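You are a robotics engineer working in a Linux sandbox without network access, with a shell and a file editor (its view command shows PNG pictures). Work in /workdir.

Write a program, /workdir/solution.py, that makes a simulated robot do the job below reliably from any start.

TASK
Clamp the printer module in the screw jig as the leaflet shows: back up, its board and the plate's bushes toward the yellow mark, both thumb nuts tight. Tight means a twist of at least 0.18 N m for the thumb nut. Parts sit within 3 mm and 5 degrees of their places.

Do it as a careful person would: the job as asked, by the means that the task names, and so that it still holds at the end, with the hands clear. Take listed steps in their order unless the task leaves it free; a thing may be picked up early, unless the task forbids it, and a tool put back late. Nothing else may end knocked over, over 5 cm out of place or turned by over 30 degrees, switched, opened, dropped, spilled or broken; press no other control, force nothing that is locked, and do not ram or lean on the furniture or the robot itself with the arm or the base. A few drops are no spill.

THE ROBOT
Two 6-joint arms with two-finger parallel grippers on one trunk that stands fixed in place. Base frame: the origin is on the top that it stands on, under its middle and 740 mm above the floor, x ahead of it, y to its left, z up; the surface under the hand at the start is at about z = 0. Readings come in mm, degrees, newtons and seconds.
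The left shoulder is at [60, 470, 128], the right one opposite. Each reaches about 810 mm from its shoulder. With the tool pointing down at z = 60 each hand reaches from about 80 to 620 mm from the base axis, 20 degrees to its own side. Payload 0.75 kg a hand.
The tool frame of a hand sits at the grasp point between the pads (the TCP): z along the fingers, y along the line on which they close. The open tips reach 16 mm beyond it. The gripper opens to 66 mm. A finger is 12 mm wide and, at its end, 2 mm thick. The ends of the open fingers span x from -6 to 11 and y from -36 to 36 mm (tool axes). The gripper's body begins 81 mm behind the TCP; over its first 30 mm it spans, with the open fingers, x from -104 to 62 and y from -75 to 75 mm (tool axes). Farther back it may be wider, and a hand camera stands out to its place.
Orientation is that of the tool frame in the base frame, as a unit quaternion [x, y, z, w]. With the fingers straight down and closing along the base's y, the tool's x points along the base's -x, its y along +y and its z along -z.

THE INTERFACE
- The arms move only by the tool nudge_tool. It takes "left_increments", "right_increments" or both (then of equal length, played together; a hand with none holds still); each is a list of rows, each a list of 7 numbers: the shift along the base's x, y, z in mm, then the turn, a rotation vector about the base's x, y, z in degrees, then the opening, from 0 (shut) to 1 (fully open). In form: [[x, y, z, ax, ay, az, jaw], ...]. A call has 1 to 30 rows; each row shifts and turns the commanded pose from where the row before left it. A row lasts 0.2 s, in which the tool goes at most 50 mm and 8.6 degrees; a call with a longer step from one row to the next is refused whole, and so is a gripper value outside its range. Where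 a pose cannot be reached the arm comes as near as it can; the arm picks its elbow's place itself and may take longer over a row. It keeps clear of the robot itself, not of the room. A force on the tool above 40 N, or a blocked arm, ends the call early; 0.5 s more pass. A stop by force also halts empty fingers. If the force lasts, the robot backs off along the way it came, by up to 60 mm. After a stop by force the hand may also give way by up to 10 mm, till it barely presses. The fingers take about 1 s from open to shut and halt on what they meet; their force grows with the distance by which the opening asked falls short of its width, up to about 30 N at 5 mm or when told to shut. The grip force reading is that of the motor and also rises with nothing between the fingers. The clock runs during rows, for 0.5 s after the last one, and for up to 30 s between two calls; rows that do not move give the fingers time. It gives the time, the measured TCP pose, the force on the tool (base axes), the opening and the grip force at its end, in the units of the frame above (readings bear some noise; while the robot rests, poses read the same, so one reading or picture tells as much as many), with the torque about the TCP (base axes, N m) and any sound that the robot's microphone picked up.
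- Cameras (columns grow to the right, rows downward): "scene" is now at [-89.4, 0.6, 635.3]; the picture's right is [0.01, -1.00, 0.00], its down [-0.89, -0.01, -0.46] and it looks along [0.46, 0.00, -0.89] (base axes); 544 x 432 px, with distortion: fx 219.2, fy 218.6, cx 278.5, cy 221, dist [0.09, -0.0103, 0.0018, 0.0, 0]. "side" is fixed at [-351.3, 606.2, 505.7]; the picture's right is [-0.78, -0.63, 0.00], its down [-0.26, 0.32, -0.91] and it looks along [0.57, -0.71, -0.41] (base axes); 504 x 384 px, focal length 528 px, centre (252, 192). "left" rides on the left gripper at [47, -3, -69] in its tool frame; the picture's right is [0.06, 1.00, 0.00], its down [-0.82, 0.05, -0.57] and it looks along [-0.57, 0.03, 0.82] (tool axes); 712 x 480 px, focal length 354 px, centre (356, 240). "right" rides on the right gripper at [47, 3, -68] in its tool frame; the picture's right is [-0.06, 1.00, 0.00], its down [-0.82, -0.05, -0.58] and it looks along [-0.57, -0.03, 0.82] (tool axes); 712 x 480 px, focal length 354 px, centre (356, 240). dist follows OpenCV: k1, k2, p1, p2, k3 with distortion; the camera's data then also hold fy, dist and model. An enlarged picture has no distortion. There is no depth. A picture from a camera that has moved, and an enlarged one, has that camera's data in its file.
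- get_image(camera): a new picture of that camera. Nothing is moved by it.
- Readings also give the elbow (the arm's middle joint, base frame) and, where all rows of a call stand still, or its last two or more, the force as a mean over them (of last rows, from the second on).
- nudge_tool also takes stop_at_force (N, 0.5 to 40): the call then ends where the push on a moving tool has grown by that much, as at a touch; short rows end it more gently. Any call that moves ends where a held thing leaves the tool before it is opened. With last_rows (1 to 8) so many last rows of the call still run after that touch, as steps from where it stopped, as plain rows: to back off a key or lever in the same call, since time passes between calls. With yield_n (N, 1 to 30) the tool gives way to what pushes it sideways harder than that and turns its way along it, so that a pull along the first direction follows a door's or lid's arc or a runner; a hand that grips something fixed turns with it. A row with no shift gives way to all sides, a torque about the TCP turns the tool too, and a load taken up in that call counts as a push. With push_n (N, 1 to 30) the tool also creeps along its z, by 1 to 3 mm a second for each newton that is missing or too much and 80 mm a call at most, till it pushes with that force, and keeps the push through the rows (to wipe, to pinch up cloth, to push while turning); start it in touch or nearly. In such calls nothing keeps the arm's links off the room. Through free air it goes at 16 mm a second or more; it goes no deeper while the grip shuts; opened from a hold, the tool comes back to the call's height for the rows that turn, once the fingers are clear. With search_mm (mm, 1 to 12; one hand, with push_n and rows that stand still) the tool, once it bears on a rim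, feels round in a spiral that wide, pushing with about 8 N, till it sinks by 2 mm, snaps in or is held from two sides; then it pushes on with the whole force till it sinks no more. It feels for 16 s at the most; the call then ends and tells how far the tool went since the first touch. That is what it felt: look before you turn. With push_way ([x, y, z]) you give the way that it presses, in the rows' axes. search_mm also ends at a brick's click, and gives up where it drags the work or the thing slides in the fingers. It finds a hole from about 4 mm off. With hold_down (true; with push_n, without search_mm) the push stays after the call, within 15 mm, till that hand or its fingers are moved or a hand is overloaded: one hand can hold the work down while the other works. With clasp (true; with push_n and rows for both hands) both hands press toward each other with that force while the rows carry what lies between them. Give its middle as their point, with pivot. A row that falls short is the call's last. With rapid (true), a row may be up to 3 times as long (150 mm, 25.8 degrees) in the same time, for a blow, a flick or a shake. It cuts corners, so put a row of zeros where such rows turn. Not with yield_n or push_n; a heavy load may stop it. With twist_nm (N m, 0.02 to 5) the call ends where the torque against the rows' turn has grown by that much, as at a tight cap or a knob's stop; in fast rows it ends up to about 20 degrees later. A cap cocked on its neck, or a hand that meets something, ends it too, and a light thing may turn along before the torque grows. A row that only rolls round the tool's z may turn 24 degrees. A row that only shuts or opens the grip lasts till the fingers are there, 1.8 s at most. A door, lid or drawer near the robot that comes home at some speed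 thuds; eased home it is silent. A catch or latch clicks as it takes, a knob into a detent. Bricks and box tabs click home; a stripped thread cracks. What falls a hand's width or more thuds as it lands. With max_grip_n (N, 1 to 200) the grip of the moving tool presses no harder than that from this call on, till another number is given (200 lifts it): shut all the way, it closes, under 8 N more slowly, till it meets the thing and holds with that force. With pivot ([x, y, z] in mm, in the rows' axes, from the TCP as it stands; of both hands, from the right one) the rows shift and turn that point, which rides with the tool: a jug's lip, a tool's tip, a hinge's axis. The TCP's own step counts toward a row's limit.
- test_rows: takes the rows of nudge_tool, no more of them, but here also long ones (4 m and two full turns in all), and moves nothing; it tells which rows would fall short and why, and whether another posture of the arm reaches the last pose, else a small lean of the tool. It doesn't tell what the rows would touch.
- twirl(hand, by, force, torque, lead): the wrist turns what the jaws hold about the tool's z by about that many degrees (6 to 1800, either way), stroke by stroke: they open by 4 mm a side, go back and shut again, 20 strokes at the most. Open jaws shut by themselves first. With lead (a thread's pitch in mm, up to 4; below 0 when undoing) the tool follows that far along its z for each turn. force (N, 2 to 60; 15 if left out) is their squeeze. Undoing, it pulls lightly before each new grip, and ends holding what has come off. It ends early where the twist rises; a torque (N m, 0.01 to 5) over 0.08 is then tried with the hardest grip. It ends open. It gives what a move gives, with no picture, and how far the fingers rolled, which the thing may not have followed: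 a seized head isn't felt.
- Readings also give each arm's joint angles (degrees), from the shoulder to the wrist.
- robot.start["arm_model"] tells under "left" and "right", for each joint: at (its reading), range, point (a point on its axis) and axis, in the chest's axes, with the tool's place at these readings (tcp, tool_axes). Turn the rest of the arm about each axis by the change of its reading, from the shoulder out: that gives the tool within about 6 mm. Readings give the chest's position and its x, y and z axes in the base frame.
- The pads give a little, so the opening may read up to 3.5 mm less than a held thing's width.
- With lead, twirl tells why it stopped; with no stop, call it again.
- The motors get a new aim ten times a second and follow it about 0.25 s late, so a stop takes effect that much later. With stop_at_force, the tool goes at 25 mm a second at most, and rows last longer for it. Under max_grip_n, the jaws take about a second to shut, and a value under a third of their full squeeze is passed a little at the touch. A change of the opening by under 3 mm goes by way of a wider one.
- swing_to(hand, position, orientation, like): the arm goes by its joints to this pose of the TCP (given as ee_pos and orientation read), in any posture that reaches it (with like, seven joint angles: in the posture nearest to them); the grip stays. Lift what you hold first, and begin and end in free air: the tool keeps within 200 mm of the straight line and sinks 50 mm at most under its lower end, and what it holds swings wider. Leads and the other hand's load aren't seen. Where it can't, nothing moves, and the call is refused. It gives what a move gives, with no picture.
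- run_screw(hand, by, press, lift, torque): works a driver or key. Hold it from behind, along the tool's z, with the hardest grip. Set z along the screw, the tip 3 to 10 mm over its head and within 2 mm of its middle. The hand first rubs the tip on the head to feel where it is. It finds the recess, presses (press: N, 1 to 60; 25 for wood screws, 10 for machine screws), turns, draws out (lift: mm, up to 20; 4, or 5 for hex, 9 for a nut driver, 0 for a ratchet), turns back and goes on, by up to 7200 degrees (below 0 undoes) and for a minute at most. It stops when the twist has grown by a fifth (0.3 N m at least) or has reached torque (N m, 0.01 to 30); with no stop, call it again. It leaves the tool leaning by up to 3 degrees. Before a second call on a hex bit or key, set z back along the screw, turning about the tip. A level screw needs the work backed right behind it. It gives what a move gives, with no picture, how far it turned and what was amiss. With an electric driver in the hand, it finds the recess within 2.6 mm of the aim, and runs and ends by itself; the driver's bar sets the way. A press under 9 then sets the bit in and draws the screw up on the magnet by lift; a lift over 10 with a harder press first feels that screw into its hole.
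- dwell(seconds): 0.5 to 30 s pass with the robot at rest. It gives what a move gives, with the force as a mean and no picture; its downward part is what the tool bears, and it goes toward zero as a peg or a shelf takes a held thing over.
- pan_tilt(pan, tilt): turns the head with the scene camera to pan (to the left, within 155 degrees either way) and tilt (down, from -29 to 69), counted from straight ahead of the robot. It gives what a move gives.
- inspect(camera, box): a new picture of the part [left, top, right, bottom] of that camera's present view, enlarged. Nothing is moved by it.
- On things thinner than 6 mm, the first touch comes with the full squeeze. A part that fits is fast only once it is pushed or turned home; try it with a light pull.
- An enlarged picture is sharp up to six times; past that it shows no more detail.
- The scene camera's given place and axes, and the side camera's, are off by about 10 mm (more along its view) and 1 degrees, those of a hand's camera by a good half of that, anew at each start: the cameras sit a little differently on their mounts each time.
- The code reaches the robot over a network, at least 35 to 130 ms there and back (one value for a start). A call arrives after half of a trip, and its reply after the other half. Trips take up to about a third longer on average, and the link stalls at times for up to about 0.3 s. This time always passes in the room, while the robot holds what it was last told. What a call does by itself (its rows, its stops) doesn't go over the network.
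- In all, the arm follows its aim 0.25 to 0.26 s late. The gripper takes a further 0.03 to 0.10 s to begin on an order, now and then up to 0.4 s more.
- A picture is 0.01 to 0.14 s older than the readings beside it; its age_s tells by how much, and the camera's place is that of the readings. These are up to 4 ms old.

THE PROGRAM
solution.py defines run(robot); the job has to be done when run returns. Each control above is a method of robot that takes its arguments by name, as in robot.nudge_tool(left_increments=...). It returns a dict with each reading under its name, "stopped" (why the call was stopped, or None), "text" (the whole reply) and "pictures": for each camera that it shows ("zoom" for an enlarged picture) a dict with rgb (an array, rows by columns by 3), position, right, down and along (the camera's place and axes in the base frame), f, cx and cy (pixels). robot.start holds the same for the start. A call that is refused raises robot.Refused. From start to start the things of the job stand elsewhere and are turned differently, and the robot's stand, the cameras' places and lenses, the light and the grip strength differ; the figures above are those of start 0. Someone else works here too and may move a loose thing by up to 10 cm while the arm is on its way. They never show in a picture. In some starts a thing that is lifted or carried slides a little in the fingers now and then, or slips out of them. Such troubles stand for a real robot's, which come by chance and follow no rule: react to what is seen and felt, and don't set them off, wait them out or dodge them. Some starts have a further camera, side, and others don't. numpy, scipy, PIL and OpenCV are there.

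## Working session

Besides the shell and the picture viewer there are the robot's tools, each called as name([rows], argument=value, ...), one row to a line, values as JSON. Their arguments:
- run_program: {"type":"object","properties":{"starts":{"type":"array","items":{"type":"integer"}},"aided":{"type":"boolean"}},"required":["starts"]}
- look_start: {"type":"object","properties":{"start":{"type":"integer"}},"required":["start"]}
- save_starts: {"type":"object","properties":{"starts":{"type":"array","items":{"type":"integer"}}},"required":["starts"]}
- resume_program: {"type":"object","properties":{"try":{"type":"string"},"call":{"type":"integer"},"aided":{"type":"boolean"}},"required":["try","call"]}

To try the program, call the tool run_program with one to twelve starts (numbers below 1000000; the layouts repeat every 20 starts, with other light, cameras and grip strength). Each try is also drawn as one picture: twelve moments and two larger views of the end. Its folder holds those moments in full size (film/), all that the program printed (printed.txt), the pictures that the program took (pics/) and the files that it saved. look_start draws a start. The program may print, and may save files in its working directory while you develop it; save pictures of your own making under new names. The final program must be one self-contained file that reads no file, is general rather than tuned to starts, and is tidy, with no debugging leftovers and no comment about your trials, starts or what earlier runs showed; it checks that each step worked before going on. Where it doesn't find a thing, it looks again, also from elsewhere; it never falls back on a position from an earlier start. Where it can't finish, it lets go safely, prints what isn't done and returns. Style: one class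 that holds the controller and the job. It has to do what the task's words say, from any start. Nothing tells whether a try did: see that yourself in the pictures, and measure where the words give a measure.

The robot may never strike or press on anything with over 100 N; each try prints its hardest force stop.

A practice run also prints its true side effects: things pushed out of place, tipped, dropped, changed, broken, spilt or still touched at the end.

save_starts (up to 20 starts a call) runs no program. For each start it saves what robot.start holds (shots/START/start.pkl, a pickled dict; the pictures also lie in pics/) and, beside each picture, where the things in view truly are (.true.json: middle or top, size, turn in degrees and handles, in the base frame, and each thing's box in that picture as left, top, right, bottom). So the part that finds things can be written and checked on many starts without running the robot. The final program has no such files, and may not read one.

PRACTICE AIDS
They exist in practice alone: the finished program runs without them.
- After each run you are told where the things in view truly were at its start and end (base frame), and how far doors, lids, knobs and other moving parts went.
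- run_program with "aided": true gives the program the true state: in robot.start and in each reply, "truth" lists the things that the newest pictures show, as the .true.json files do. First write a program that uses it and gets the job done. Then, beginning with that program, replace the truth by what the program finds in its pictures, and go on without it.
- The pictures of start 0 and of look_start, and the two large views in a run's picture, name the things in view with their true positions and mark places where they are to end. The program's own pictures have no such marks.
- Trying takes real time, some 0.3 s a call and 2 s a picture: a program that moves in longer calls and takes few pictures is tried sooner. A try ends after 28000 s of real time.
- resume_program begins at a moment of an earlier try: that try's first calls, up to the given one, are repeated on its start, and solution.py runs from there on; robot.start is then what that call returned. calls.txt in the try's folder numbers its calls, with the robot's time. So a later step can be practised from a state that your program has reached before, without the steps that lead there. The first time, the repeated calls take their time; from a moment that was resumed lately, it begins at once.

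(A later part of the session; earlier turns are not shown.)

```bash
cd /workdir && ls runs/027_start168/pics | head -30; cat runs/027_start168/notes.txt | head -30; cat w/mont.py; ls shots | wc -l; cat shots/168/pics/000_scene.true.json | head -60
```

```text
000_left.json
000_left.png
000_right.json
000_right.png
000_scene.json
000_scene.png
000_side.json
000_side.png
007_scene.json
007_scene.png
008_zoom.json
008_zoom.png
009_zoom.json
009_zoom.png
010_zoom.json
010_zoom.png
011_zoom.json
011_zoom.png
012_zoom.json
012_zoom.png
014_zoom.json
014_zoom.png
015_zoom.json
015_zoom.png
016_zoom.json
016_zoom.png
017_zoom.json
017_zoom.png
018_zoom.json
018_zoom.png
[2|6]     step l 329.9 left [ 1.07  0.25 -0.79  0.23  0.11  0.23] lag [-0.11 -1.42 -0.04 -0.01 -0.22  0.09] F [10.3, -4.6, 4.8]
[4|9]     step r 141.7 left [ 0.23 -0.89  0.39 -0.34 -0.11 -0.11] lag [-0.03 -1.73  0.03 -0.2  -0.17  0.05] F [10.1, 4.0, 6.0]
[10|10] FIND jig False [0. 0. 0.] tilt 0 8 [(0.28, 9), (0.21, 9), (0.21, 7)] 13.3s true []
[11|10] FIND nest True [137.5  -11.09   0.  ] tilt 0 4 [(0.95, 11), (0.95, 11), (0.94, 11)] 4.6s true [('nest', [130.0, -9.0, 11.0], 98.0, 0)]
[12|10] FIND module True [412.75 163.91  -0.  ] tilt 0 4 [(0.95, 12), (0.93, 12), (0.23, 12)] 6.0s true [('module', [408.0, 163.0, 16.0], 89.0, 180)]
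[13|10] FIND plate True [ 289.9  -314.27    0.01] tilt 0 4 [(0.86, 13), (0.86, 13), (0.85, 13)] 7.8s true [('plate', [281.0, -322.0, 11.0], -164.0, 0)]
[14|10] FIND nut 1 True [ 229.97 -102.08   -0.  ] tilt 0 6 [(0.93, 14), (0.77, 14), (0.48, 14)] 3.9s true [('nut', [430.0, -148.0, 8.0], -57.0, 0), ('nut', [220.0, -103.0, 8.0], -79.0, 0)]
[16|10] FIND nut 2 True [ 440.65 -146.07   -0.  ] tilt 0 12 [(0.98, 16), (0.87, 15), (0.86, 15)] 7.1s true [('nut', [430.0, -148.0, 8.0], -57.0, 0), ('nut', [220.0, -103.0, 8.0], -79.0, 0)]
[22|23] FIND jig False [0. 0. 0.] tilt 0 8 [(0.26, 20), (0.24, 20), (0.21, 20)] 21.4s true []
[28|29] FIND jig False [0. 0. 0.] tilt 0 12 [(0.28, 27), (0.18, 25), (0.17, 27)] 21.6s true []
[34|37] FIND jig False [0. 0. 0.] tilt 0 8 [(0.2, 31), (0.19, 32), (0.19, 32)] 12.8s true []
[35|43] grip left 20 -> 20.5 0.0
[36|43]   see left l sup 0.95 n 256 sur 1.16 [ 3.7  -1.7  -1.4  -0.21 -0.33  0.2 ] 
[37|45] grip left 66 -> 65.7 0.0
[38|45]   see left l sup 1.0 n 276 sur 1.15 [ 0.36  0.04 -0.85 -0.1  -0.16 -0.27] 
[39|46] grip right 20 -> 20.0 0.1
[40|46]   see right r sup 1.0 n 255 sur 0.85 [-0.43  1.68  0.31 -0.23  0.32 -0.26] 
[41|49] grip right 66 -> 65.9 0.1
[42|49]   see right r sup 0.95 n 240 sur 2.5 [-0.9  -0.02  2.19 -0.03  0.1   0.13] 
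[42|49] TROUBLE the jig is not to be seen
[48|50] FIND jig False [0. 0. 0.] tilt 0 8 [(0.27, 46), (0.25, 46), (0.25, 46)] 10.8s true []
[49|50] FIND nest True [138.58  -9.36   0.  ] tilt 0 4 [(0.95, 49), (0.95, 49), (0.94, 49)] 2.8s true [('nest', [130.0, -9.0, 11.0], 98.0, 0)]
[50|50] FIND module True [412.97 164.7   -0.  ] tilt 0 4 [(0.94, 50), (0.94, 50), (0.94, 50)] 2.5s true [('module', [408.0, 163.0, 16.0], 89.0, 180)]
[51|50] FIND plate True [ 289.86 -313.8     0.  ] tilt 0 4 [(0.88, 51), (0.88, 51), (0.88, 51)] 3.4s true [('plate', [281.0, -322.0, 11.0], -164.0, 0)]
[52|50] FIND nut 1 True [ 230.33 -101.81   -0.  ] tilt 0 6 [(0.94, 52), (0.77, 52), (0.51, 52)] 2.2s true [('nut', [430.0, -148.0, 8.0], -57.0, 0), ('nut', [220.0, -103.0, 8.0], -79.0, 0)]
[54|50] FIND nut 2 True [ 440.93 -146.1    -0.  ] tilt 0 12 [(0.98, 54), (0.9, 53), (0.85, 53)] 5.0s true [('nut', [430.0, -148.0, 8.0], -57.0, 0), ('nut', [220.0, -103.0, 8.0], -79.0, 0)]
[60|61] FIND jig False [0. 0. 0.] tilt 0 8 [(0.25, 58), (0.21, 58), (0.21, 58)] 14.1s true []
[66|67] FIND jig False [0. 0. 0.] tilt 0 12 [(0.28, 65), (0.18, 63), (0.18, 63)] 15.5s true []
[72|74] FIND jig False [0. 0. 0.] tilt 0 9 [(0.19, 70), (0.19, 70), (0.19, 70)] 13.2s true []
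[72|74] TROUBLE the jig is not to be seen
import sys,cv2,numpy as np,glob
def mont(files,out,cols=3,w=640):
    ims=[]
    for f in files:
        im=cv2.imread(f) if isinstance(f,str) else f
        im=cv2.resize(im,(w,int(im.shape[0]*w/im.shape[1])),interpolation=cv2.INTER_AREA if w<im.shape[1] else cv2.INTER_CUBIC)
        if isinstance(f,str): cv2.putText(im,f.split('/')[-1][:-4],(4,16),0,0.55,(255,0,255),2)
        ims.append(im)
    h=max(i.shape[0] for i in ims)
    ims=[np.pad(i,((0,h-i.shape[0]),(0,0),(0,0))) for i in ims]
    while len(ims)%cols: ims.append(np.zeros_like(ims[0]))
    cv2.imwrite(out,np.vstack([np.hstack(ims[r:r+cols]) for r in range(0,len(ims),cols)]))
if __name__=='__main__':
    run=glob.glob('runs/%s*'%sys.argv[1])[0]; cols=int(sys.argv[2]); w=int(sys.argv[3])
    fs=[]
    for a in sys.argv[4:]:
        g=sorted(glob.glob(f'{run}/pics/{int(a):03d}_*.png')) if a.isdigit() else sorted(glob.glob(f'{run}/{a}'))
        fs+=g
    mont(fs,'w/m.png',cols,w)
160
{"time_s": 0.0, "things": [{"name": "module nest", "centre": [130.0, -9.0, 11.0], "size": [140.0, 70.0, 21.0], "yaw": 98.0, "tilt": 0, "foot_top_z": [0.0, 21.0], "box": [233, 243, 285, 282]}, {"name": "bare printer module", "centre": [408.0, 163.0, 16.0], "size": [71.0, 62.0, 32.0], "yaw": 89.0, "tilt": 180, "foot_top_z": [0.0, 32.0], "box": [181, 186, 205, 208]}, {"name": "guide plate", "centre": [281.0, -322.0, 11.0], "size": [140.0, 47.0, 22.0], "yaw": -164.0, "tilt": 0, "foot_top_z": [0.0, 22.0], "box": [321, 183, 357, 218]}, {"name": "thumb nut", "centre": [430.0, -148.0, 8.0], "size": [28.0, 28.0, 16.0], "yaw": -57.0, "tilt": 0, "foot_top_z": [0.0, 16.0], "box": [275, 172, 283, 180]}, {"name": "thumb nut", "centre": [220.0, -103.0, 8.0], "size": [28.0, 28.0, 16.0], "yaw": -79.0, "tilt":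 0, "foot_top_z": [0.0, 16.0], "box": [277, 223, 286, 232]}, {"name": "screw jig leaflet", "centre": [624.0, -40.0, 133.0], "size": [420.0, 193.0, 265.0], "yaw": -90.0, "tilt": 0, "foot_top_z": [0.0, 265.0], "box": [174, 53, 298, 174]}, {"name": "solder reel", "centre": [515.0, -460.0, 15.0], "size": [54.0, 54.0, 29.0], "yaw": 130.0, "tilt": 0, "foot_top_z": [0.0, 29.0], "box": [342, 136, 359, 152]}, {"name": "solder reel", "centre": [545.0, -550.0, 15.0], "size": [54.0, 54.0, 29.0], "yaw": 90.0, "tilt": 0, "foot_top_z": [0.0, 29.0], "box": [360, 126, 378, 142]}, {"name": "solder reel", "centre": [625.0, -490.0, 15.0], "size": [54.0, 54.0, 29.0], "yaw": 170.0, "tilt": 0, "foot_top_z": [0.0, 29.0], "box": [339, 116, 354, 132]}]}
```

```bash
cd /workdir && awk -F'[][|]' '$2>=60 && $2<=175' runs/027_start162/notes.txt | grep -v "step" | cut -c1-190 | head -130
```

```text
[60|103] grip left 0 -> 11.5 22.3
[62|105]   see nest l sup 0.91 n 161 sur 0.58 [-0.2   0.42  0.44 -0.35  0.44 -0.36] 
[62|105]   see+ nest l sup 0.91 n 160 sur 0.32 [-0.2   0.43  0.46 -0.37  0.45 -0.37] 
[67|115]   see nest l sup 0.9 n 150 sur 0.33 [ 0.04 -0.15 -0.17 -0.08  0.05 -0.06] 
[67|115]   see+ nest l sup 0.91 n 151 sur 0.13 [ 0.06 -0.17 -0.25 -0.2   0.02 -0.06] 
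[67|115]   see jig l sup 0.96 n 49 sur 0.97 [ 1.38 -2.76 -0.31 -0.1   0.16 -0.21] 
[67|115]   true [('nest', [188.0, 14.0, 97.0], -89.0, 1)] est [179.85  25.76  85.13] off [ 2.87 77.6  73.12 -0.19 -0.36  0.22]
[69|117]   see nest l sup 0.94 n 159 sur 0.37 [-0.   -0.08 -0.21 -0.19  0.03  0.01] 
[69|117]   see jig l sup 0.91 n 141 sur 1.48 [ 2.67 -0.58  1.33  0.2   0.06  0.29] 
[69|117]   true [('nest', [266.0, -26.0, 86.0], -90.0, 2)] est [258.48 -14.72  73.7 ] off [-37.63   0.05  61.68   0.45  -0.33  -0.17]
[71|119]   see nest l sup 0.9 n 148 sur 0.09 [ 0.03  0.01  0.01  0.02 -0.05 -0.  ] 
[71|119]   see+ nest l sup 0.9 n 151 sur 0.04 [ 0.04  0.01  0.    0.03 -0.03 -0.01] 
[71|119]   see jig l sup 0.0 n 0 sur 0.0 [0. 0. 0. 0. 0. 0.] BAD
[71|119]   true [('nest', [266.0, 12.0, 88.0], -89.0, 1)] est [258.01  23.3   75.93] off [ 0.4   0.25 63.9  -0.15 -0.14 -0.05]
[73|121]   see nest l sup 0.9 n 144 sur 0.25 [-0.02 -0.06 -0.11 -0.15  0.01  0.03] 
[73|121]   see+ nest l sup 0.9 n 147 sur 0.06 [-0.01 -0.05 -0.13 -0.28  0.02  0.01] 
[73|121]   see jig l sup 1.0 n 61 sur 0.67 [ 0.27  0.29  0.24  0.08 -0.05  0.39] 
[73|121]   stud True [ 1.2 -1.8]
[73|121]   true [('nest', [267.0, 12.0, 66.0], -90.0, 1)] est [259.92  23.38  55.51] off [ 1.98 -0.62 43.48 -0.11  0.45 -0.39]
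[74|123]     trim [ 0.    0.47 -0.52  0.  ] -> [-0.71 -1.2  43.11 -0.1   1.01 -0.03] -1.27 [1.1, -0.2, -1.7]
[75|125]     trim [ 0.    0.18  0.05 -0.  ] -> [-1.57 -0.06 43.6   0.12  1.23  0.21] -1.07 [0.1, 2.3, -3.0]
[76|126]     trim [ 0.   -0.12  0.   -0.  ] -> [-1.43 -0.07 43.8   0.13  1.23  0.1 ] -1.13 [-1.2, 1.3, -2.4]
[77|127]     trim [ 0.  -0.1  0.  -0. ] -> [-1.54 -0.28 44.    0.13  1.23  0.1 ] -1.17 [-3.0, 4.9, -3.7]
[78|129]     trim [ 0.   -0.08  0.06 -0.  ] -> [-1.58 -0.36 44.    0.13  1.23  0.21] -1.14 [3.1, -4.6, -0.6]
[79|130]     trim [ 0.   -0.08  0.06 -0.  ] -> [ 0.5  -0.59 43.9   0.01  0.78 -0.03] -1.09 [-2.9, 3.8, -3.3]
[80|132]     trim [ 0.    0.05 -0.07 -0.  ] -> [-0.15 -1.   44.09 -0.11  1.01  0.09] -1.07 [1.9, -3.3, 0.5]
[81|133]     trim [ 0.    0.05 -0.03 -0.  ] -> [-0.35 -1.01 44.19 -0.11  1.01  0.09] -1.17 [2.5, -3.8, -0.2]
[82|134]     dip  [0.47 0.   0.   0.  ] -> [ 0.01 -0.95 40.76  0.    0.66  0.06] 0.07 [-0.5, 1.1, 2.2]
[83|136]     dip  [0.47 0.   0.   0.  ] -> [-0.11 -0.68 36.55  0.23  0.43  0.15] 0.06 [-3.0, 4.8, 3.1]
[84|137]     dip  [0.36 0.   0.   0.  ] -> [-0.52 -1.27 35.76  0.24  0.43  0.15] 0.25 [-6.0, 11.9, 2.9]
[85|138]     dip  [0.27 0.   0.   0.  ] -> [-0.52 -1.26 35.56  0.24  0.43  0.15] 0.5 [-4.6, 10.6, 5.3]
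[86|140]     dip  [0.24 0.   0.   0.  ] -> [-0.52 -1.26 35.46  0.24  0.43  0.14] 0.73 [-2.8, 7.9, 9.1]
[87|141]     dip  [0.23 0.   0.   0.  ] -> [-0.27 -1.11 35.14  0.35  0.31  0.14] 0.88 [-1.2, 3.0, 11.1]
[88|142]     dip  [0.19 0.   0.   0.  ] -> [ 0.25 -0.89 30.5   0.58 -0.15  0.11] 0.51 [-2.9, 7.0, 4.8]
[91|147] blocked [ 1.6  -1.79 17.12 -0.53  0.36 -0.01]
[95|151]   see nest l sup 0.49 n 79 sur 1.09 [ 0.07  0.67 -0.28  0.06  0.19  0.14] BAD
[95|151]   see+ nest l sup 0.96 n 129 sur 1.78 [-0.53  1.68  4.2   8.42  1.58  0.21] 
[95|151]   see jig l sup 1.0 n 62 sur 0.61 [ 0.02  0.28  0.07  0.1  -0.02  0.35] 
[95|151]   stud True [ 0.6 -0.6]
[95|151]   true [('nest', [266.0, 10.0, 68.0], -89.0, 10)] est [258.02  20.68  58.1 ] off [-0.28  1.55 46.08  8.3   1.73  0.03]
[97|153]   see nest l sup 0.88 n 147 sur 0.25 [ 0.02  0.03 -0.12  0.11 -0.08  0.03] 
[97|153]   see+ nest l sup 0.87 n 146 sur 0.13 [-0.05  0.08  0.06  0.45 -0.1   0.12] 
[97|153]   see jig l sup 0.91 n 60 sur 0.76 [-0.48 -0.04  0.27 -0.04  0.1   0.04] 
[97|153]   stud True [-0.2  0.4]
[97|153]   true [('nest', [266.0, 9.0, 65.0], -89.0, 2)] est [259.48  19.87  52.94] off [-0.62  0.12 40.91  0.22  0.04  0.15]
[98|155]     trim [ 0.   -0.13 -0.   -0.  ] -> [-0.29 -0.2  40.95 -0.    0.05  0.02] -1.08 [-0.8, 1.0, -2.1]
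[99|156]     dip  [0.47 0.   0.   0.  ] -> [-0.36  0.28 37.68  0.1  -0.17  0.24] 0.14 [0.4, 0.3, 3.6]
[100|157]     dip  [0.47 0.   0.   0.  ] -> [-0.05  0.34 34.81  0.21 -0.4   0.24] 0.29 [-4.1, 9.0, 2.3]
[101|159]     dip  [0.15 0.   0.   0.  ] -> [-0.15  0.34 34.81  0.21 -0.4   0.24] 0.43 [-2.9, 7.5, 3.4]
[102|160]     dip  [0.15 0.   0.   0.  ] -> [-0.25  0.15 34.61  0.21 -0.4   0.24] 0.53 [-1.5, 5.4, 6.3]
[103|162]     dip  [0.13 0.   0.   0.  ] -> [-0.25  0.05 34.41  0.21 -0.4   0.24] 0.64 [-1.5, 4.9, 7.1]
[106|166]     dip  [0.47 0.   0.   0.  ] -> [ 0.92 -1.56 23.84 -0.18 -0.29 -0.43] 0.51 [-4.0, 11.7, 4.4]
[107|167]     dip  [0.47 0.   0.   0.  ] -> [ 1.14 -1.78 22.78 -0.17 -0.41 -0.66] 0.82 [-3.2, 6.8, 9.9]
[108|169]     dip  [0.47 0.   0.   0.  ] -> [ 1.42 -1.64 21.96 -0.17 -0.64 -0.88] 1.13 [-1.7, 6.2, 13.0]
[108|169] blocked [ 1.42 -1.64 21.96 -0.17 -0.64 -0.88]
[112|172]   see nest l sup 0.4 n 69 sur 1.26 [ 0.2   0.71 -0.41  0.14 -0.04  0.23] BAD
[112|172]   see+ nest l sup 0.76 n 145 sur 1.6 [ 0.09  1.62  2.1   7.99 -0.33  0.12] 
[112|172]   see jig l sup 1.0 n 57 sur 0.14 [-0.02 -0.04 -0.01 -0.02  0.01 -0.07] 
[112|172]   stud True [0.4 0. ]
[112|172]   true [('nest', [266.0, 8.0, 69.0], -88.0, 10)] est [257.86  19.26  56.63] off [-1.1   1.74 44.61  7.83 -0.24  0.15]
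[114|174]   see nest l sup 0.72 n 118 sur 0.22 [-0.01  0.03  0.03  0.23 -0.03  0.02] 
[114|174]   see+ nest l sup 0.8 n 130 sur 0.37 [-0.25  0.33  0.87  1.31  0.22  0.34] 
[114|174]   see jig l sup 0.84 n 57 sur 0.64 [-0.49 -0.05 -0.02 -0.08  0.1   0.01] 
[114|174]   stud True [-0.2  0. ]
[114|174]   true [('nest', [265.0, 9.0, 67.0], -88.0, 2)] est [258.95  19.83  55.36] off [-0.21  0.73 43.33  1.22  0.39  0.38]
[115|176]     trim [ 0.  -0.3 -0.3 -0. ] -> [-0.66  0.5  43.18  1.11  0.5   0.36] -1.2 [-0.7, 0.2, -1.1]
[116|178]     trim [ 0.   -0.28 -0.16 -0.25] -> [-0.62 -1.33 43.86  0.44  0.58 -0.12] -1.05 [0.0, -1.8, -0.6]
[117|179]     trim [0.   0.15 0.   0.  ] -> [-1.27 -0.34 43.71  0.78  0.7  -0.01] -1.26 [1.6, -4.2, -0.5]
[118|180]     trim [ 0.   -0.    0.11 -0.  ] -> [-1.15  0.21 43.73  0.9   0.7  -0.01] -1.17 [-1.2, 2.3, -3.9]
[119|182]     trim [ 0.   -0.09  0.    0.  ] -> [-1.02 -0.27 43.94  0.78  0.59  0.  ] -1.23 [-0.6, 0.9, -2.7]
[120|183]     dip  [0.46 0.   0.   0.  ] -> [-0.62  0.26 39.19  1.12  0.13  0.04] -0.11 [-3.1, 6.8, 0.6]
[121|184]     dip  [0.47 0.   0.   0.  ] -> [-0.51  0.67 36.03  1.35 -0.1   0.06] 0.1 [-1.3, 0.6, 3.5]
[122|186]     dip  [0.29 0.   0.   0.  ] -> [-0.68  0.67 35.73  1.46  0.02  0.16] 0.38 [-3.9, 8.4, 5.1]
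[123|187]     dip  [0.26 0.   0.   0.  ] -> [-0.64  0.55 35.56  1.46 -0.1   0.17] 0.56 [-5.4, 12.6, 5.7]
[124|188]     dip  [0.24 0.   0.   0.  ] -> [-0.53  0.17 34.37  1.35 -0.23 -0.05] 0.66 [-2.7, 8.3, 6.2]
[129|196]     dip  [0.47 0.   0.   0.  ] -> [-0.   -0.11 13.67 -0.1  -0.24 -0.94] 0.79 [-2.9, 7.6, 9.7]
[130|197]     dip  [0.47 0.   0.   0.  ] -> [-0.03  0.01 13.32 -0.1  -0.49 -1.14] 1.09 [-2.6, 8.2, 11.6]
[130|197] blocked [-0.03  0.01 13.32 -0.1  -0.49 -1.14]
[133|200]   see nest l sup 0.83 n 169 sur 0.97 [ 0.09  0.44  0.03  0.48 -0.41 -0.01] 
[133|200]   see+ nest l sup 0.82 n 169 sur 0.31 [ 0.02  0.53  0.17  0.73 -0.46  0.11] 
[133|200]   see jig l sup 0.98 n 63 sur 0.93 [-0.47 -0.48 -0.31 -0.19  0.1  -0.46] 
[133|200]   stud False [0.4 0.2]
[133|200]   true [('nest', [265.0, 9.0, 68.0], -89.0, 2)] est [259.89  18.9   56.38] off [-0.96 -0.17 44.35  0.52  0.16  0.51]
[134|202]     trim [ 0.   -0.   -0.28 -0.44] -> [-1.74 -0.23 44.77  0.42  0.25  0.27] -1.18 [1.1, -3.1, -0.8]
[135|203]     dip  [0.46 0.   0.   0.  ] -> [-0.7   0.23 39.33  0.64 -0.32  0.31] -0.1 [-3.7, 9.1, -1.8]
[136|204]     dip  [0.46 0.   0.   0.  ] -> [-0.05  0.44 34.7   0.98 -0.89  0.36] -0.16 [-5.2, 11.0, -1.5]
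[137|206]     dip  [0.14 0.   0.   0.  ] -> [-0.15  0.44 34.7   0.98 -0.89  0.36] 0.12 [-3.9, 8.5, 3.5]
[138|207]     dip  [0.14 0.   0.   0.  ] -> [-0.25  0.34 34.7   0.98 -0.89  0.37] 0.24 [-3.2, 8.4, 4.2]
[139|208]     dip  [0.14 0.   0.   0.  ] -> [-0.23  0.4  34.22  1.09 -1.26  0.19] 0.1 [-4.9, 13.1, 2.3]
[144|215]     dip  [0.46 0.   0.   0.  ] -> [-0.17 -0.68 14.12 -0.19 -0.04 -0.86] 0.9 [-5.4, 9.7, 10.4]
[145|217]     dip  [0.46 0.   0.   0.  ] -> [-0.12 -0.53 13.45 -0.2  -0.51 -1.03] 1.07 [-2.3, 5.1, 15.5]
[145|217] blocked [-0.12 -0.53 13.45 -0.2  -0.51 -1.03]
[149|221]   see nest l sup 0.79 n 165 sur 1.19 [ 0.13  0.15 -0.34  0.39 -0.61  0.18] 
[149|221]   see+ nest l sup 0.81 n 172 sur 0.34 [ 0.06  0.14 -0.28  0.55 -0.75  0.27] 
[149|221]   see jig l sup 0.97 n 66 sur 0.9 [-0.13 -0.15  0.15 -0.1   0.07 -0.5 ] 
[149|221]   stud True [0.2 0.4]
[149|221]   true [('nest', [265.0, 9.0, 67.0], -89.0, 2)] est [259.37  18.92  54.66] off [-0.78  0.35 42.62  0.45 -0.3   0.39]
[150|223]     trim [ 0.   -0.44  0.   -0.  ] -> [ 0.06 -1.27 42.89  0.1  -0.54  0.19] -1.24 [-2.2, 6.2, -3.0]
[151|224]     dip  [0.46 0.   0.   0.  ] -> [ 0.76 -1.17 37.31  0.44 -1.23  0.26] -0.29 [-3.3, 8.7, -0.7]
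[152|225]     dip  [0.44 0.   0.   0.  ] -> [ 0.91 -0.09 32.28  0.78 -1.83  0.08] -0.25 [-3.5, 10.7, -0.1]
[157|232]     dip  [0.47 0.   0.   0.  ] -> [ 0.35 -0.97 13.44 -0.26 -0.23 -0.65] 0.85 [-3.5, 9.5, 10.3]
[158|234]     dip  [0.47 0.   0.   0.  ] -> [ 0.46 -0.88 12.93 -0.27 -0.6  -0.83] 1.09 [-3.9, 12.0, 11.6]
[158|234] blocked [ 0.46 -0.88 12.93 -0.27 -0.6  -0.83]
[161|236]   see nest l sup 0.84 n 175 sur 0.66 [-0.06 -0.09 -0.03  0.31 -0.24  0.29] 
[161|236]   see+ nest l sup 0.85 n 178 sur 0.26 [-0.1  -0.09  0.04  0.45 -0.31  0.34] 
[161|236]   see jig l sup 0.99 n 67 sur 0.43 [-0.24 -0.24 -0.2  -0.09  0.05 -0.2 ] 
[161|236]   stud True [0.2 0.4]
[161|236]   true [('nest', [264.0, 9.0, 67.0], -89.0, 1)] est [259.38  19.39  54.28] off [-0.23  0.33 42.24  0.16 -0.34  0.02]
[162|238]     trim [ 0.    0.   -0.11 -0.  ] -> [-0.96  0.19 42.69  0.17 -0.1   0.1 ] -1.22 [4.2, -6.4, 0.9]
[163|240]     dip  [0.46 0.   0.   0.  ] -> [-0.27  0.74 37.33  0.39 -0.69  0.04] -0.15 [-2.1, 8.2, 0.7]
[164|241]     dip  [0.45 0.   0.   0.  ] -> [-0.31  0.78 34.95  0.49 -0.9   0.17] 0.12 [-2.4, 6.8, 4.7]
[165|242]     dip  [0.17 0.   0.   0.  ] -> [-0.22  0.59 33.7   0.59 -1.23  0.33] -0.02 [-3.6, 11.6, 1.8]
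[167|245]     dip  [0.46 0.   0.   0.  ] -> [ 1.11 -0.68 27.3  -0.05 -0.67 -0.05] -0.2 [-4.3, 9.9, -1.1]
[168|247]     dip  [0.47 0.   0.   0.  ] -> [ 1.2  -0.49 23.79 -0.05 -0.89 -0.04] 0.1 [-2.2, 7.0, 1.0]
[169|248]     dip  [0.47 0.   0.   0.  ] -> [ 1.08 -0.67 19.22 -0.08 -1.44  0.12] -0.14 [-2.3, 6.6, 0.2]
[170|249]     dip  [0.47 0.   0.   0.  ] -> [ 1.27 -0.97 14.76  0.02 -1.99  0.29] -0.22 [-3.4, 11.8, -0.9]
[171|251]     dip  [0.47 0.   0.   0.  ] -> [ 1.18 -1.12 12.31  0.13 -2.49  0.01] -0.06 [-4.2, 11.4, 1.8]
[172|252]     dip  [0.47 0.   0.   0.  ] -> [ 1.06 -1.34 11.05  0.23 -2.85 -0.06] 0.1 [-1.1, 5.7, 3.6]
[173|253]     dip  [0.47 0.   0.   0.  ] -> [ 1.05 -1.28 10.68  0.23 -2.98 -0.16] 0.47 [-3.0, 8.7, 5.6]
[174|255]     dip  [0.47 0.   0.   0.  ] -> [ 1.05 -1.35 10.03  0.45 -3.34 -0.22] 0.61 [-4.6, 13.4, 8.7]
[175|256]     dip  [0.47 0.   0.   0.  ] -> [ 1.03 -1.44  9.44  0.44 -3.7  -0.29] 0.82 [-3.6, 12.0, 12.0]
```

```bash
cd /workdir && awk -F'[][|]' '$2>=40 && $2<=62' runs/027_start162/notes.txt | grep -E "PLAN|grip|see" | cut -c1-200; awk -F'[][|]' '$2>=86 && $2<=93' runs/027_start162/notes.txt | cut -c1-200;  awk -F'[][|]' '$2>=176 && $2<=330' runs/027_start162/notes.txt | grep -E "PLAN|grip|TROUBLE|blocked|slid|placed|true|FIND" | cut -c1-200; python3 w/mont.py 027_start162 3 620 v062.jpg v073.jpg v095.jpg v097.jpg v133.jpg v161.jpg
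```

```text
[49|77] PLAN nest [ 99.02 143.47  -0.01] left cost 2.48 grasp [ 43.7  -21.25  25.56] [-0.    0.99  0.1 ] to jig [ 0.  0. 12.] 1.0s
[52|94]   see nest l sup 0.95 n 230 sur 1.06 [-2.83 -3.71  0.84 -0.19  0.55 -0.2 ] 
[54|96]   see nest l sup 0.93 n 291 sur 0.91 [ 0.55 -0.01  0.97 -0.07  0.25  0.05] 
[56|97]   see nest l sup 0.97 n 203 sur 0.73 [ 0.37 -0.1   0.58 -0.15  0.16 -0.13] 
[60|103] grip left 0 -> 11.5 22.3
[62|105]   see nest l sup 0.91 n 161 sur 0.58 [-0.2   0.42  0.44 -0.35  0.44 -0.36] 
[62|105]   see+ nest l sup 0.91 n 160 sur 0.32 [-0.2   0.43  0.46 -0.37  0.45 -0.37] 
[86|140]     dip  [0.24 0.   0.   0.  ] -> [-0.52 -1.26 35.46  0.24  0.43  0.14] 0.73 [-2.8, 7.9, 9.1]
[87|141]     dip  [0.23 0.   0.   0.  ] -> [-0.27 -1.11 35.14  0.35  0.31  0.14] 0.88 [-1.2, 3.0, 11.1]
[88|142]     dip  [0.19 0.   0.   0.  ] -> [ 0.25 -0.89 30.5   0.58 -0.15  0.11] 0.51 [-2.9, 7.0, 4.8]
[89|144]     step l 7.1 left [-1.07 -1.34 -0.66 -0.   -0.02  0.07] lag [ 0.37 -0.15 -0.19 -0.07 -0.33  0.57] F [0.2, 1.4, 7.3]
[90|145]     step l 8.0 left [-1.29 -1.59 -4.05  0.24  0.31  0.1 ] lag [ 0.34  0.39 -0.36  0.1  -0.3   0.51] F [1.4, 2.8, 10.1]
[91|147]     step l 11.4 left [-1.69 -1.65 -7.87  0.36  0.53  0.01] lag [ 0.33  0.81 -0.28  0.46 -0.58  0.33] F [1.1, 4.5, 14.3]
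[91|147] blocked [ 1.6  -1.79 17.12 -0.53  0.36 -0.01]
[93|149]     step l 25.5 left [-0.28 -0.53  1.96 -0.27  0.05 -0.28] lag [ 0.16 -2.77 -0.85  0.32  0.27 -0.02] F [0.8, 0.2, -7.1]
[176|258] blocked [ 0.85 -1.04  9.09  0.44 -3.96 -0.6 ]
[179|260]   true [('nest', [264.0, 9.0, 68.0], -89.0, 2)] est [259.32  19.2   55.42] off [-0.39  0.38 43.38  0.19 -0.01  0.27]
[196|284] blocked [-2.95  0.13 33.29 -0.28 -0.48 -0.08]
[197|285] TROUBLE the nest does not go into its place
[211|309] grip left 32 -> 31.9 0.1
[218|320] FIND nest True [ 97.77 142.35  -0.  ] tilt 0 4 [(0.96, 218), (0.95, 218), (0.95, 218)] 3.4s true [('nest', [103.0, 133.0, 11.0], 148.0, 0)]
[219|320] FIND module True [314.01 242.08  -0.  ] tilt 0 4 [(0.96, 219), (0.95, 219), (0.94, 219)] 2.3s true [('module', [323.0, 233.0, 16.0], 100.0, 180)]
[224|320] FIND plate True [ 328.39 -230.86   -0.  ] tilt 0 70 [(0.79, 224), (0.79, 220), (0.78, 224)] 45.8s true [('plate', [327.0, -245.0, 11.0], 131.0, 0)]
[225|320] FIND nut 1 True [ 188.21 -143.77   -0.  ] tilt 0 6 [(0.92, 225), (0.75, 225), (0.44, 225)] 16.8s true [('nut', [193.0, -153.0, 8.0], 117.0, 0), ('nut', [321.0, -146.0, 8.0], -91.0, 0)]
[227|320] FIND nut 2 True [ 316.43 -136.22   -0.  ] tilt 0 12 [(0.98, 227), (0.94, 226), (0.88, 226)] 4.2s true [('nut', [193.0, -153.0, 8.0], 117.0, 0), ('nut', [321.0, -146.0, 8.0], -91.0, 0)]
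[227|320] PLAN nest [ 97.96 142.23   0.  ] left cost 2.73 grasp [-43.7  21.6  26. ] [-0. -1. -0.] to jig [ 0.  0. 12.] 0.8s
[238|374] grip left 0 -> 11.2 21.9
[245|386]   true [('nest', [322.0, -43.0, 90.0], -90.0, 1)] est [318.   -34.58  78.48] off [53.48 57.55 66.49 -0.64  0.86  0.1 ]
[247|389]   true [('nest', [236.0, -19.0, 89.0], -90.0, 1)] est [231.6  -11.01  77.79] off [ 29.2  -28.92  65.8   -0.07  -0.03  -0.44]
[249|390]   true [('nest', [265.0, 10.0, 89.0], -90.0, 1)] est [259.91  18.44  77.7 ] off [-0.13 -0.48 65.66 -0.28  0.23 -0.19]
[252|394]   true [('nest', [266.0, 11.0, 64.0], -89.0, 1)] est [261.05  19.    53.68] off [-0.81  0.56 41.63 -0.07 -0.19  0.32]
[267|414]   slid in [-0.4  -0.14 -0.79 -0.37  0.46  0.08]
[269|416] grip left 32 -> 31.4 0.1
[272|420] placed nest True [-0.32 -0.25 -0.23  0.41 -0.12 -0.12]
[272|420] PLAN module [315.17 240.71  -0.  ] left cost 0.01 grasp [ 3.4  2.3 25. ] [-1.  0. -0.] to jig [ 0.   0.  16.5] 0.1s
[283|436] grip left 0 -> 59.1 22.3
[290|446]   true [('module', [209.0, -44.0, 100.0], 90.0, 180)] est [202.19 -37.5   83.12] off [ 54.37 -58.58  66.69  -0.27   1.02  -0.15]
[292|448]   true [('module', [269.0, 50.0, 94.0], 90.0, 180)] est [261.13  56.47  76.96] off [-39.28   1.    60.35  -0.05   0.17  -0.06]
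[294|450]   true [('module', [268.0, 12.0, 95.0], 90.0, 180)] est [260.44  18.35  78.79] off [-1.09  0.07 62.25  0.07  0.21  0.23]
[296|453]   true [('module', [267.0, 11.0, 52.0], 90.0, 180)] est [259.88  17.77  36.09] off [-0.41 -0.49 19.55 -0.24  0.25 -0.25]
[301|460]   slid in [-0.29  0.66  1.74  0.12 -0.02  0.03]
[303|462] grip left 66 -> 66.2 0.0
[306|465] placed module True [-0.4   0.69  0.59  0.45  0.2  -0.  ]
[306|465] PLAN plate [ 329.29 -232.89   -0.  ] right cost 2.17 grasp [ 0.  -3.4 26. ] [-0.  1. -0.] to jig [ 0.   0.  49.5] 0.4s
[320|485] grip right 0 -> 31.1 21.9
[327|498]   true [('plate', [333.0, -46.0, 95.0], -90.0, 0)] est [320.67 -38.94  83.28] off [56.5  59.62 33.8   0.73 -0.01 -0.11]
[329|500]   true [('plate', [245.0, -15.0, 89.0], -90.0, 1)] est [232.64  -9.95  78.05] off [ 26.76 -28.17  28.55  -0.18   0.23  -0.08]
```

View /workdir/w/m.png

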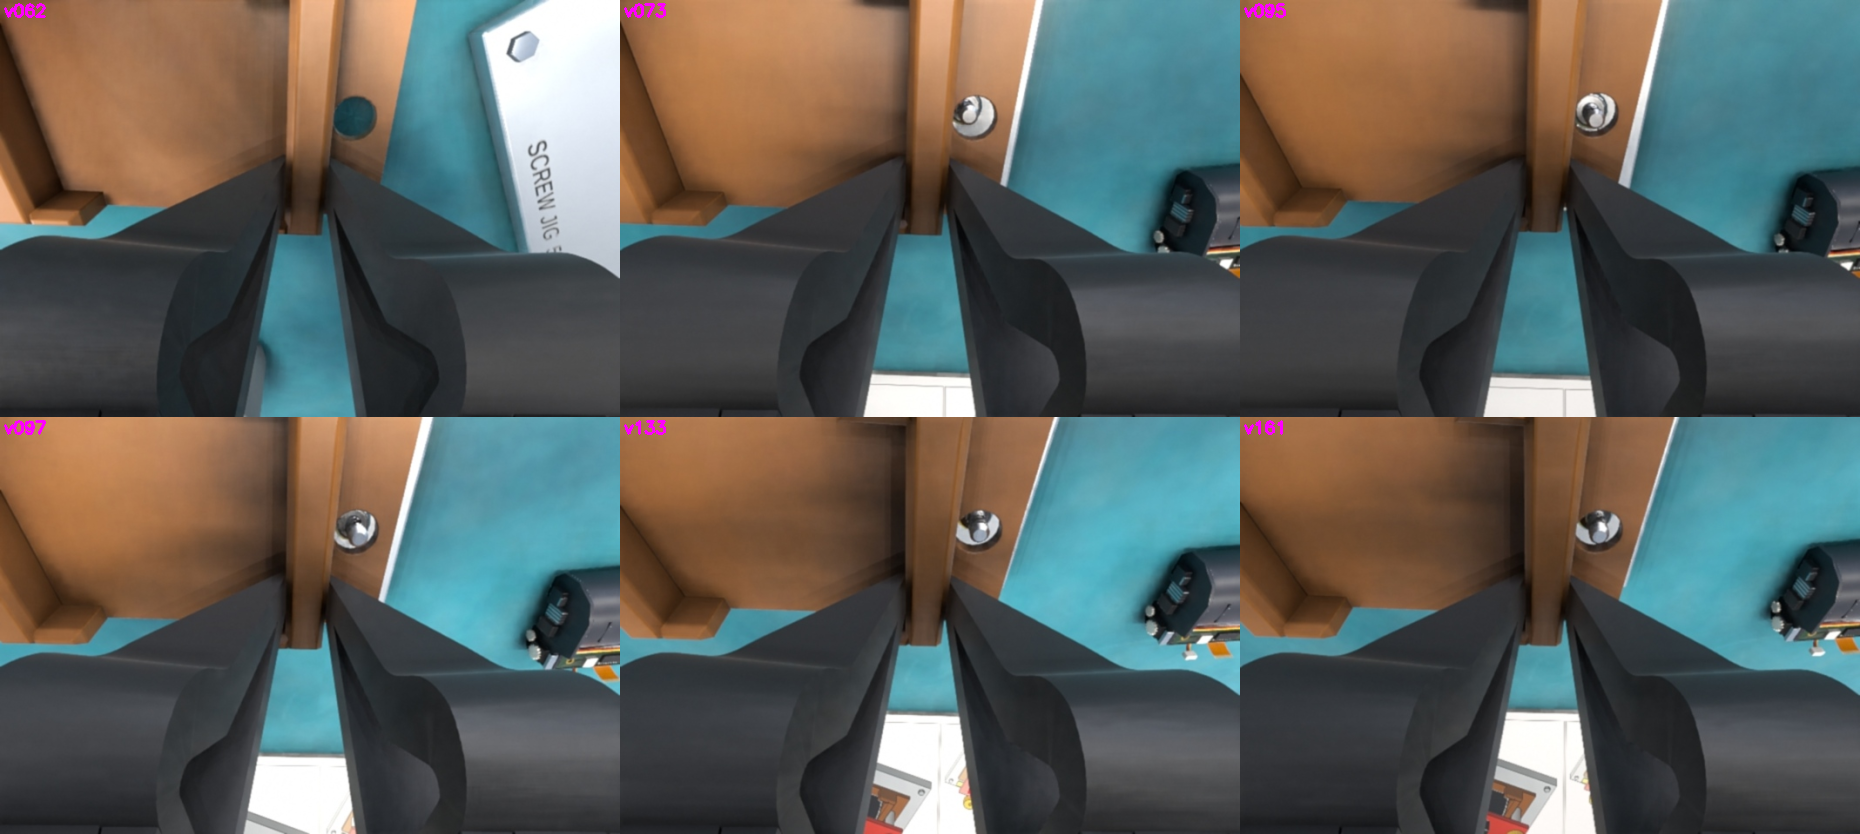

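```bash
cd /workdir && grep -h "" /dev/null; for d in runs/0{17,18,22,26,27}_start*; do n=${d##*start}; echo "$((n%20)) $n $(grep -m1 'FIND jig True' $d/notes.txt | cut -c1-110) blocked: $(grep -c '\] blocked' $d/notes.txt)"; done | sort -n | cut -c1-150; python3 w/mont.py 027_start168 3 620 7 8 9 10 11 12
```

```text
0 100 [7|10] FIND jig True [279.53  12.42   0.  ] tilt 0 4 [(0.97, 7), (0.97, 7), (0.97, 7)] 16.4s true [] blocked: 1
0 160 [7|9] FIND jig True [266.69  14.99   0.  ] tilt 0 4 [(1.0, 7), (1.0, 7), (1.0, 7)] 15.4s true [] blocked: 0
0 20 [7|10] FIND jig True [268.01  19.25   0.  ] tilt 0 4 [(1.0, 7), (1.0, 7), (1.0, 7)] 12.3s true [] blocked: 1
1 161 [7|9] FIND jig True [305.48 -94.5   -0.  ] tilt 0 4 [(1.0, 7), (1.0, 7), (1.0, 7)] 4.8s true [] blocked: 1
1 21 [7|10] FIND jig True [311.12 -83.01  -0.  ] tilt 0 4 [(0.98, 7), (0.98, 7), (0.98, 7)] 6.2s true [] blocked: 1
2 162 [7|9] FIND jig True [253.94  27.11  -0.  ] tilt 0 4 [(1.0, 7), (1.0, 7), (0.99, 7)] 5.3s true [] blocked: 7
2 22 [7|10] FIND jig True [285.42  -0.32   0.  ] tilt 0 4 [(1.0, 7), (0.97, 7), (0.95, 7)] 7.6s true [] blocked: 8
2 42 [7|9] FIND jig True [272.46   3.37  -0.  ] tilt 0 4 [(0.99, 7), (0.98, 7), (0.98, 7)] 10.6s true [] blocked: 0
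3 103 [7|9] FIND jig True [266.12  24.3   -0.  ] tilt 0 4 [(1.0, 7), (1.0, 7), (1.0, 7)] 10.0s true [] blocked: 0
3 163 [7|9] FIND jig True [257.64  -7.13  -0.  ] tilt 0 4 [(1.0, 7), (1.0, 7), (1.0, 7)] 14.4s true [] blocked: 0
3 23 [7|9] FIND jig True [261.11   6.08  -0.  ] tilt 0 4 [(1.0, 7), (1.0, 7), (1.0, 7)] 9.9s true [] blocked: 0
4 164 [7|8] FIND jig True [336.88 -92.     0.  ] tilt 0 4 [(1.0, 7), (1.0, 7), (1.0, 7)] 7.8s true [] blocked: 0
4 24 [7|8] FIND jig True [ 316.1  -107.94    0.  ] tilt 0 4 [(1.0, 7), (1.0, 7), (0.99, 7)] 9.3s true [] blocked: 1
4 44 [7|9] FIND jig True [315.89 -94.91  -0.  ] tilt 0 4 [(0.96, 7), (0.94, 7), (0.93, 7)] 7.5s true [] blocked: 0
5 105 [7|9] FIND jig True [307.92  14.43  -0.01] tilt 0 4 [(1.0, 7), (1.0, 7), (0.99, 7)] 11.9s true [] blocked: 0
5 165 [7|9] FIND jig True [311.67   4.07  -0.  ] tilt 0 4 [(0.98, 7), (0.98, 7), (0.97, 7)] 13.6s true [] blocked: 0
5 45 [7|9] FIND jig True [306.36  -5.    -0.  ] tilt 0 4 [(0.96, 7), (0.96, 7), (0.96, 7)] 7.3s true [] blocked: 0
6 126 [7|10] FIND jig True [267.69 -48.67  -0.01] tilt 0 4 [(1.0, 7), (1.0, 7), (1.0, 7)] 17.5s true [] blocked: 0
6 146 [7|9] FIND jig True [278.41 -34.7   -0.  ] tilt 0 4 [(0.96, 7), (0.96, 7), (0.96, 7)] 17.3s true [] blocked: 0
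6 166 [7|9] FIND jig True [254.3  -43.98   0.  ] tilt 0 4 [(0.91, 7), (0.91, 7), (0.91, 7)] 7.7s true [] blocked: 1
6 26 [7|10] FIND jig True [260.22 -33.47  -0.01] tilt 0 4 [(1.0, 7), (1.0, 7), (1.0, 7)] 14.6s true [] blocked: 0
6 46 [7|9] FIND jig True [274.51 -43.54  -0.01] tilt 0 4 [(0.99, 7), (0.99, 7), (0.99, 7)] 7.4s true [] blocked: 0
7 167 [7|9] FIND jig True [290.55   4.16  -0.  ] tilt 0 4 [(0.95, 7), (0.93, 7), (0.93, 7)] 7.0s true [] blocked: 0
7 27 [7|10] FIND jig True [311.81   3.82  -0.01] tilt 0 4 [(1.0, 7), (1.0, 7), (1.0, 7)] 14.3s true [] blocked: 0
8 168  blocked: 0
8 28 [7|9] FIND jig True [327.38 -34.96  -0.  ] tilt 0 4 [(0.99, 7), (0.99, 7), (0.99, 7)] 6.9s true [] blocked: 0
9 169 [7|10] FIND jig True [305.    10.76   0.  ] tilt 0 4 [(1.0, 7), (1.0, 7), (1.0, 7)] 14.4s true [] blocked: 0
9 169 [7|10] FIND jig True [305.63  10.78   0.  ] tilt 0 4 [(1.0, 7), (1.0, 7), (1.0, 7)] 10.7s true [] blocked: 0
9 29 [7|10] FIND jig True [314.28   2.66  -0.01] tilt 0 4 [(1.0, 7), (1.0, 7), (1.0, 7)] 11.5s true [] blocked: 0
9 29 [7|9] FIND jig True [310.24   2.73  -0.  ] tilt 0 4 [(1.0, 7), (1.0, 7), (1.0, 7)] 6.2s true [] blocked: 0
10 170 [7|10] FIND jig True [328.36   1.84   0.  ] tilt 0 4 [(1.0, 7), (1.0, 7), (1.0, 7)] 11.0s true [] blocked: 0
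10 30 [7|9] FIND jig True [314.67  14.65  -0.  ] tilt 0 4 [(0.99, 7), (0.99, 7), (0.96, 7)] 7.3s true [] blocked: 0
11 171 [7|9] FIND jig True [311.49  -2.49   0.  ] tilt 0 4 [(1.0, 7), (1.0, 7), (1.0, 7)] 10.4s true [] blocked: 0
11 31 [7|10] FIND jig True [320.39   7.66  -0.  ] tilt 0 4 [(1.0, 7), (1.0, 7), (1.0, 7)] 8.1s true [] blocked: 0
12 152 [7|9] FIND jig True [265.37 -46.04   0.  ] tilt 0 4 [(0.98, 7), (0.98, 7), (0.98, 7)] 10.5s true [] blocked: 0
12 172 [7|10] FIND jig True [255.24 -36.32  -0.  ] tilt 0 4 [(1.0, 7), (1.0, 7), (1.0, 7)] 9.9s true [] blocked: 0
12 32 [7|10] FIND jig True [265.56 -26.14   0.01] tilt 0 4 [(1.0, 7), (1.0, 7), (1.0, 7)] 17.6s true [] blocked: 0
12 52 [7|9] FIND jig True [264.79 -43.9   -0.  ] tilt 0 4 [(1.0, 7), (1.0, 7), (1.0, 7)] 11.4s true [] blocked: 1
13 173 [7|10] FIND jig True [217.03  10.71  -0.  ] tilt 0 4 [(1.0, 7), (1.0, 7), (1.0, 7)] 9.4s true [] blocked: 0
13 53 [7|10] FIND jig True [209.58  21.21   0.  ] tilt 0 4 [(1.0, 7), (1.0, 7), (1.0, 7)] 12.0s true [] blocked: 0
14 114 [7|9] FIND jig True [316.66 -78.58   0.  ] tilt 0 4 [(1.0, 7), (1.0, 7), (1.0, 7)] 16.3s true [] blocked: 0
14 114 [7|9] FIND jig True [317.28 -78.53   0.  ] tilt 0 4 [(1.0, 7), (1.0, 7), (0.99, 7)] 7.1s true [] blocked: 0
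14 174 [7|9] FIND jig True [307.18 -87.82  -0.  ] tilt 0 4 [(0.99, 7), (0.99, 7), (0.98, 7)] 14.3s true [] blocked: 0
14 174 [7|9] FIND jig True [307.82 -87.64  -0.  ] tilt 0 4 [(0.98, 7), (0.98, 7), (0.98, 7)] 9.6s true [] blocked: 1
14 34 [7|9] FIND jig True [315.85 -90.52   0.  ] tilt 0 4 [(1.0, 7), (0.99, 7), (0.99, 7)] 10.5s true [] blocked: 0
15 35 [7|10] FIND jig True [303.01 -31.91  -0.  ] tilt 0 4 [(1.0, 7), (1.0, 7), (1.0, 7)] 11.6s true [] blocked: 1
16 136 [7|10] FIND jig True [291.62 -52.38   0.01] tilt 0 4 [(0.99, 7), (0.96, 7), (0.95, 7)] 13.9s true [] blocked: 11
16 36 [5|4] FIND jig True [272.65 -32.16   0.  ] tilt 0 4 [(1.0, 5), (1.0, 5), (1.0, 5)] 5.9s true [] blocked: 0
17 117 [7|9] FIND jig True [303.74 -51.81  -0.  ] tilt 0 4 [(1.0, 7), (1.0, 7), (1.0, 7)] 13.3s true [] blocked: 0
17 117 [7|9] FIND jig True [305.82 -52.22  -0.01] tilt 0 4 [(1.0, 7), (1.0, 7), (1.0, 7)] 18.2s true [] blocked: 1
17 157 [7|9] FIND jig True [298.53 -35.34  -0.  ] tilt 0 4 [(0.99, 7), (0.99, 7), (0.98, 7)] 11.5s true [] blocked: 0
17 157 [7|9] FIND jig True [298.98 -34.5   -0.  ] tilt 0 4 [(1.0, 7), (1.0, 7), (1.0, 7)] 5.6s true [] blocked: 0
17 37 [7|9] FIND jig True [320.96 -41.2    0.  ] tilt 0 4 [(1.0, 7), (1.0, 7), (1.0, 7)] 9.0s true [] blocked: 1
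18 138 [7|9] FIND jig True [311.52   8.62   0.01] tilt 0 4 [(1.0, 7), (0.97, 7), (0.96, 7)] 17.0s true [] blocked: 0
18 178 [5|6] FIND jig True [324.53   9.17  -0.  ] tilt 0 4 [(0.98, 5), (0.98, 5), (0.97, 5)] 5.7s true [] blocked: 0
18 38 [7|10] FIND jig True [321.89  20.37   0.  ] tilt 0 4 [(0.99, 7), (0.99, 7), (0.99, 7)] 13.3s true [] blocked: 0
19 119 [5|4] FIND jig True [200.76 -96.42   0.  ] tilt 0 4 [(1.0, 5), (1.0, 5), (1.0, 5)] 18.5s true [] blocked: 7
19 119 [5|4] FIND jig True [201.08 -96.24   0.  ] tilt 0 4 [(1.0, 5), (1.0, 5), (1.0, 5)] 4.7s true [] blocked: 1
19 119 [5|4] FIND jig True [202.27 -96.83   0.  ] tilt 0 4 [(1.0, 5), (1.0, 5), (1.0, 5)] 15.8s true [] blocked: 7
19 39 [7|7] FIND jig True [214.84 -96.15   0.  ] tilt 0 4 [(1.0, 7), (1.0, 7), (0.99, 7)] 17.4s true [] blocked: 1
```

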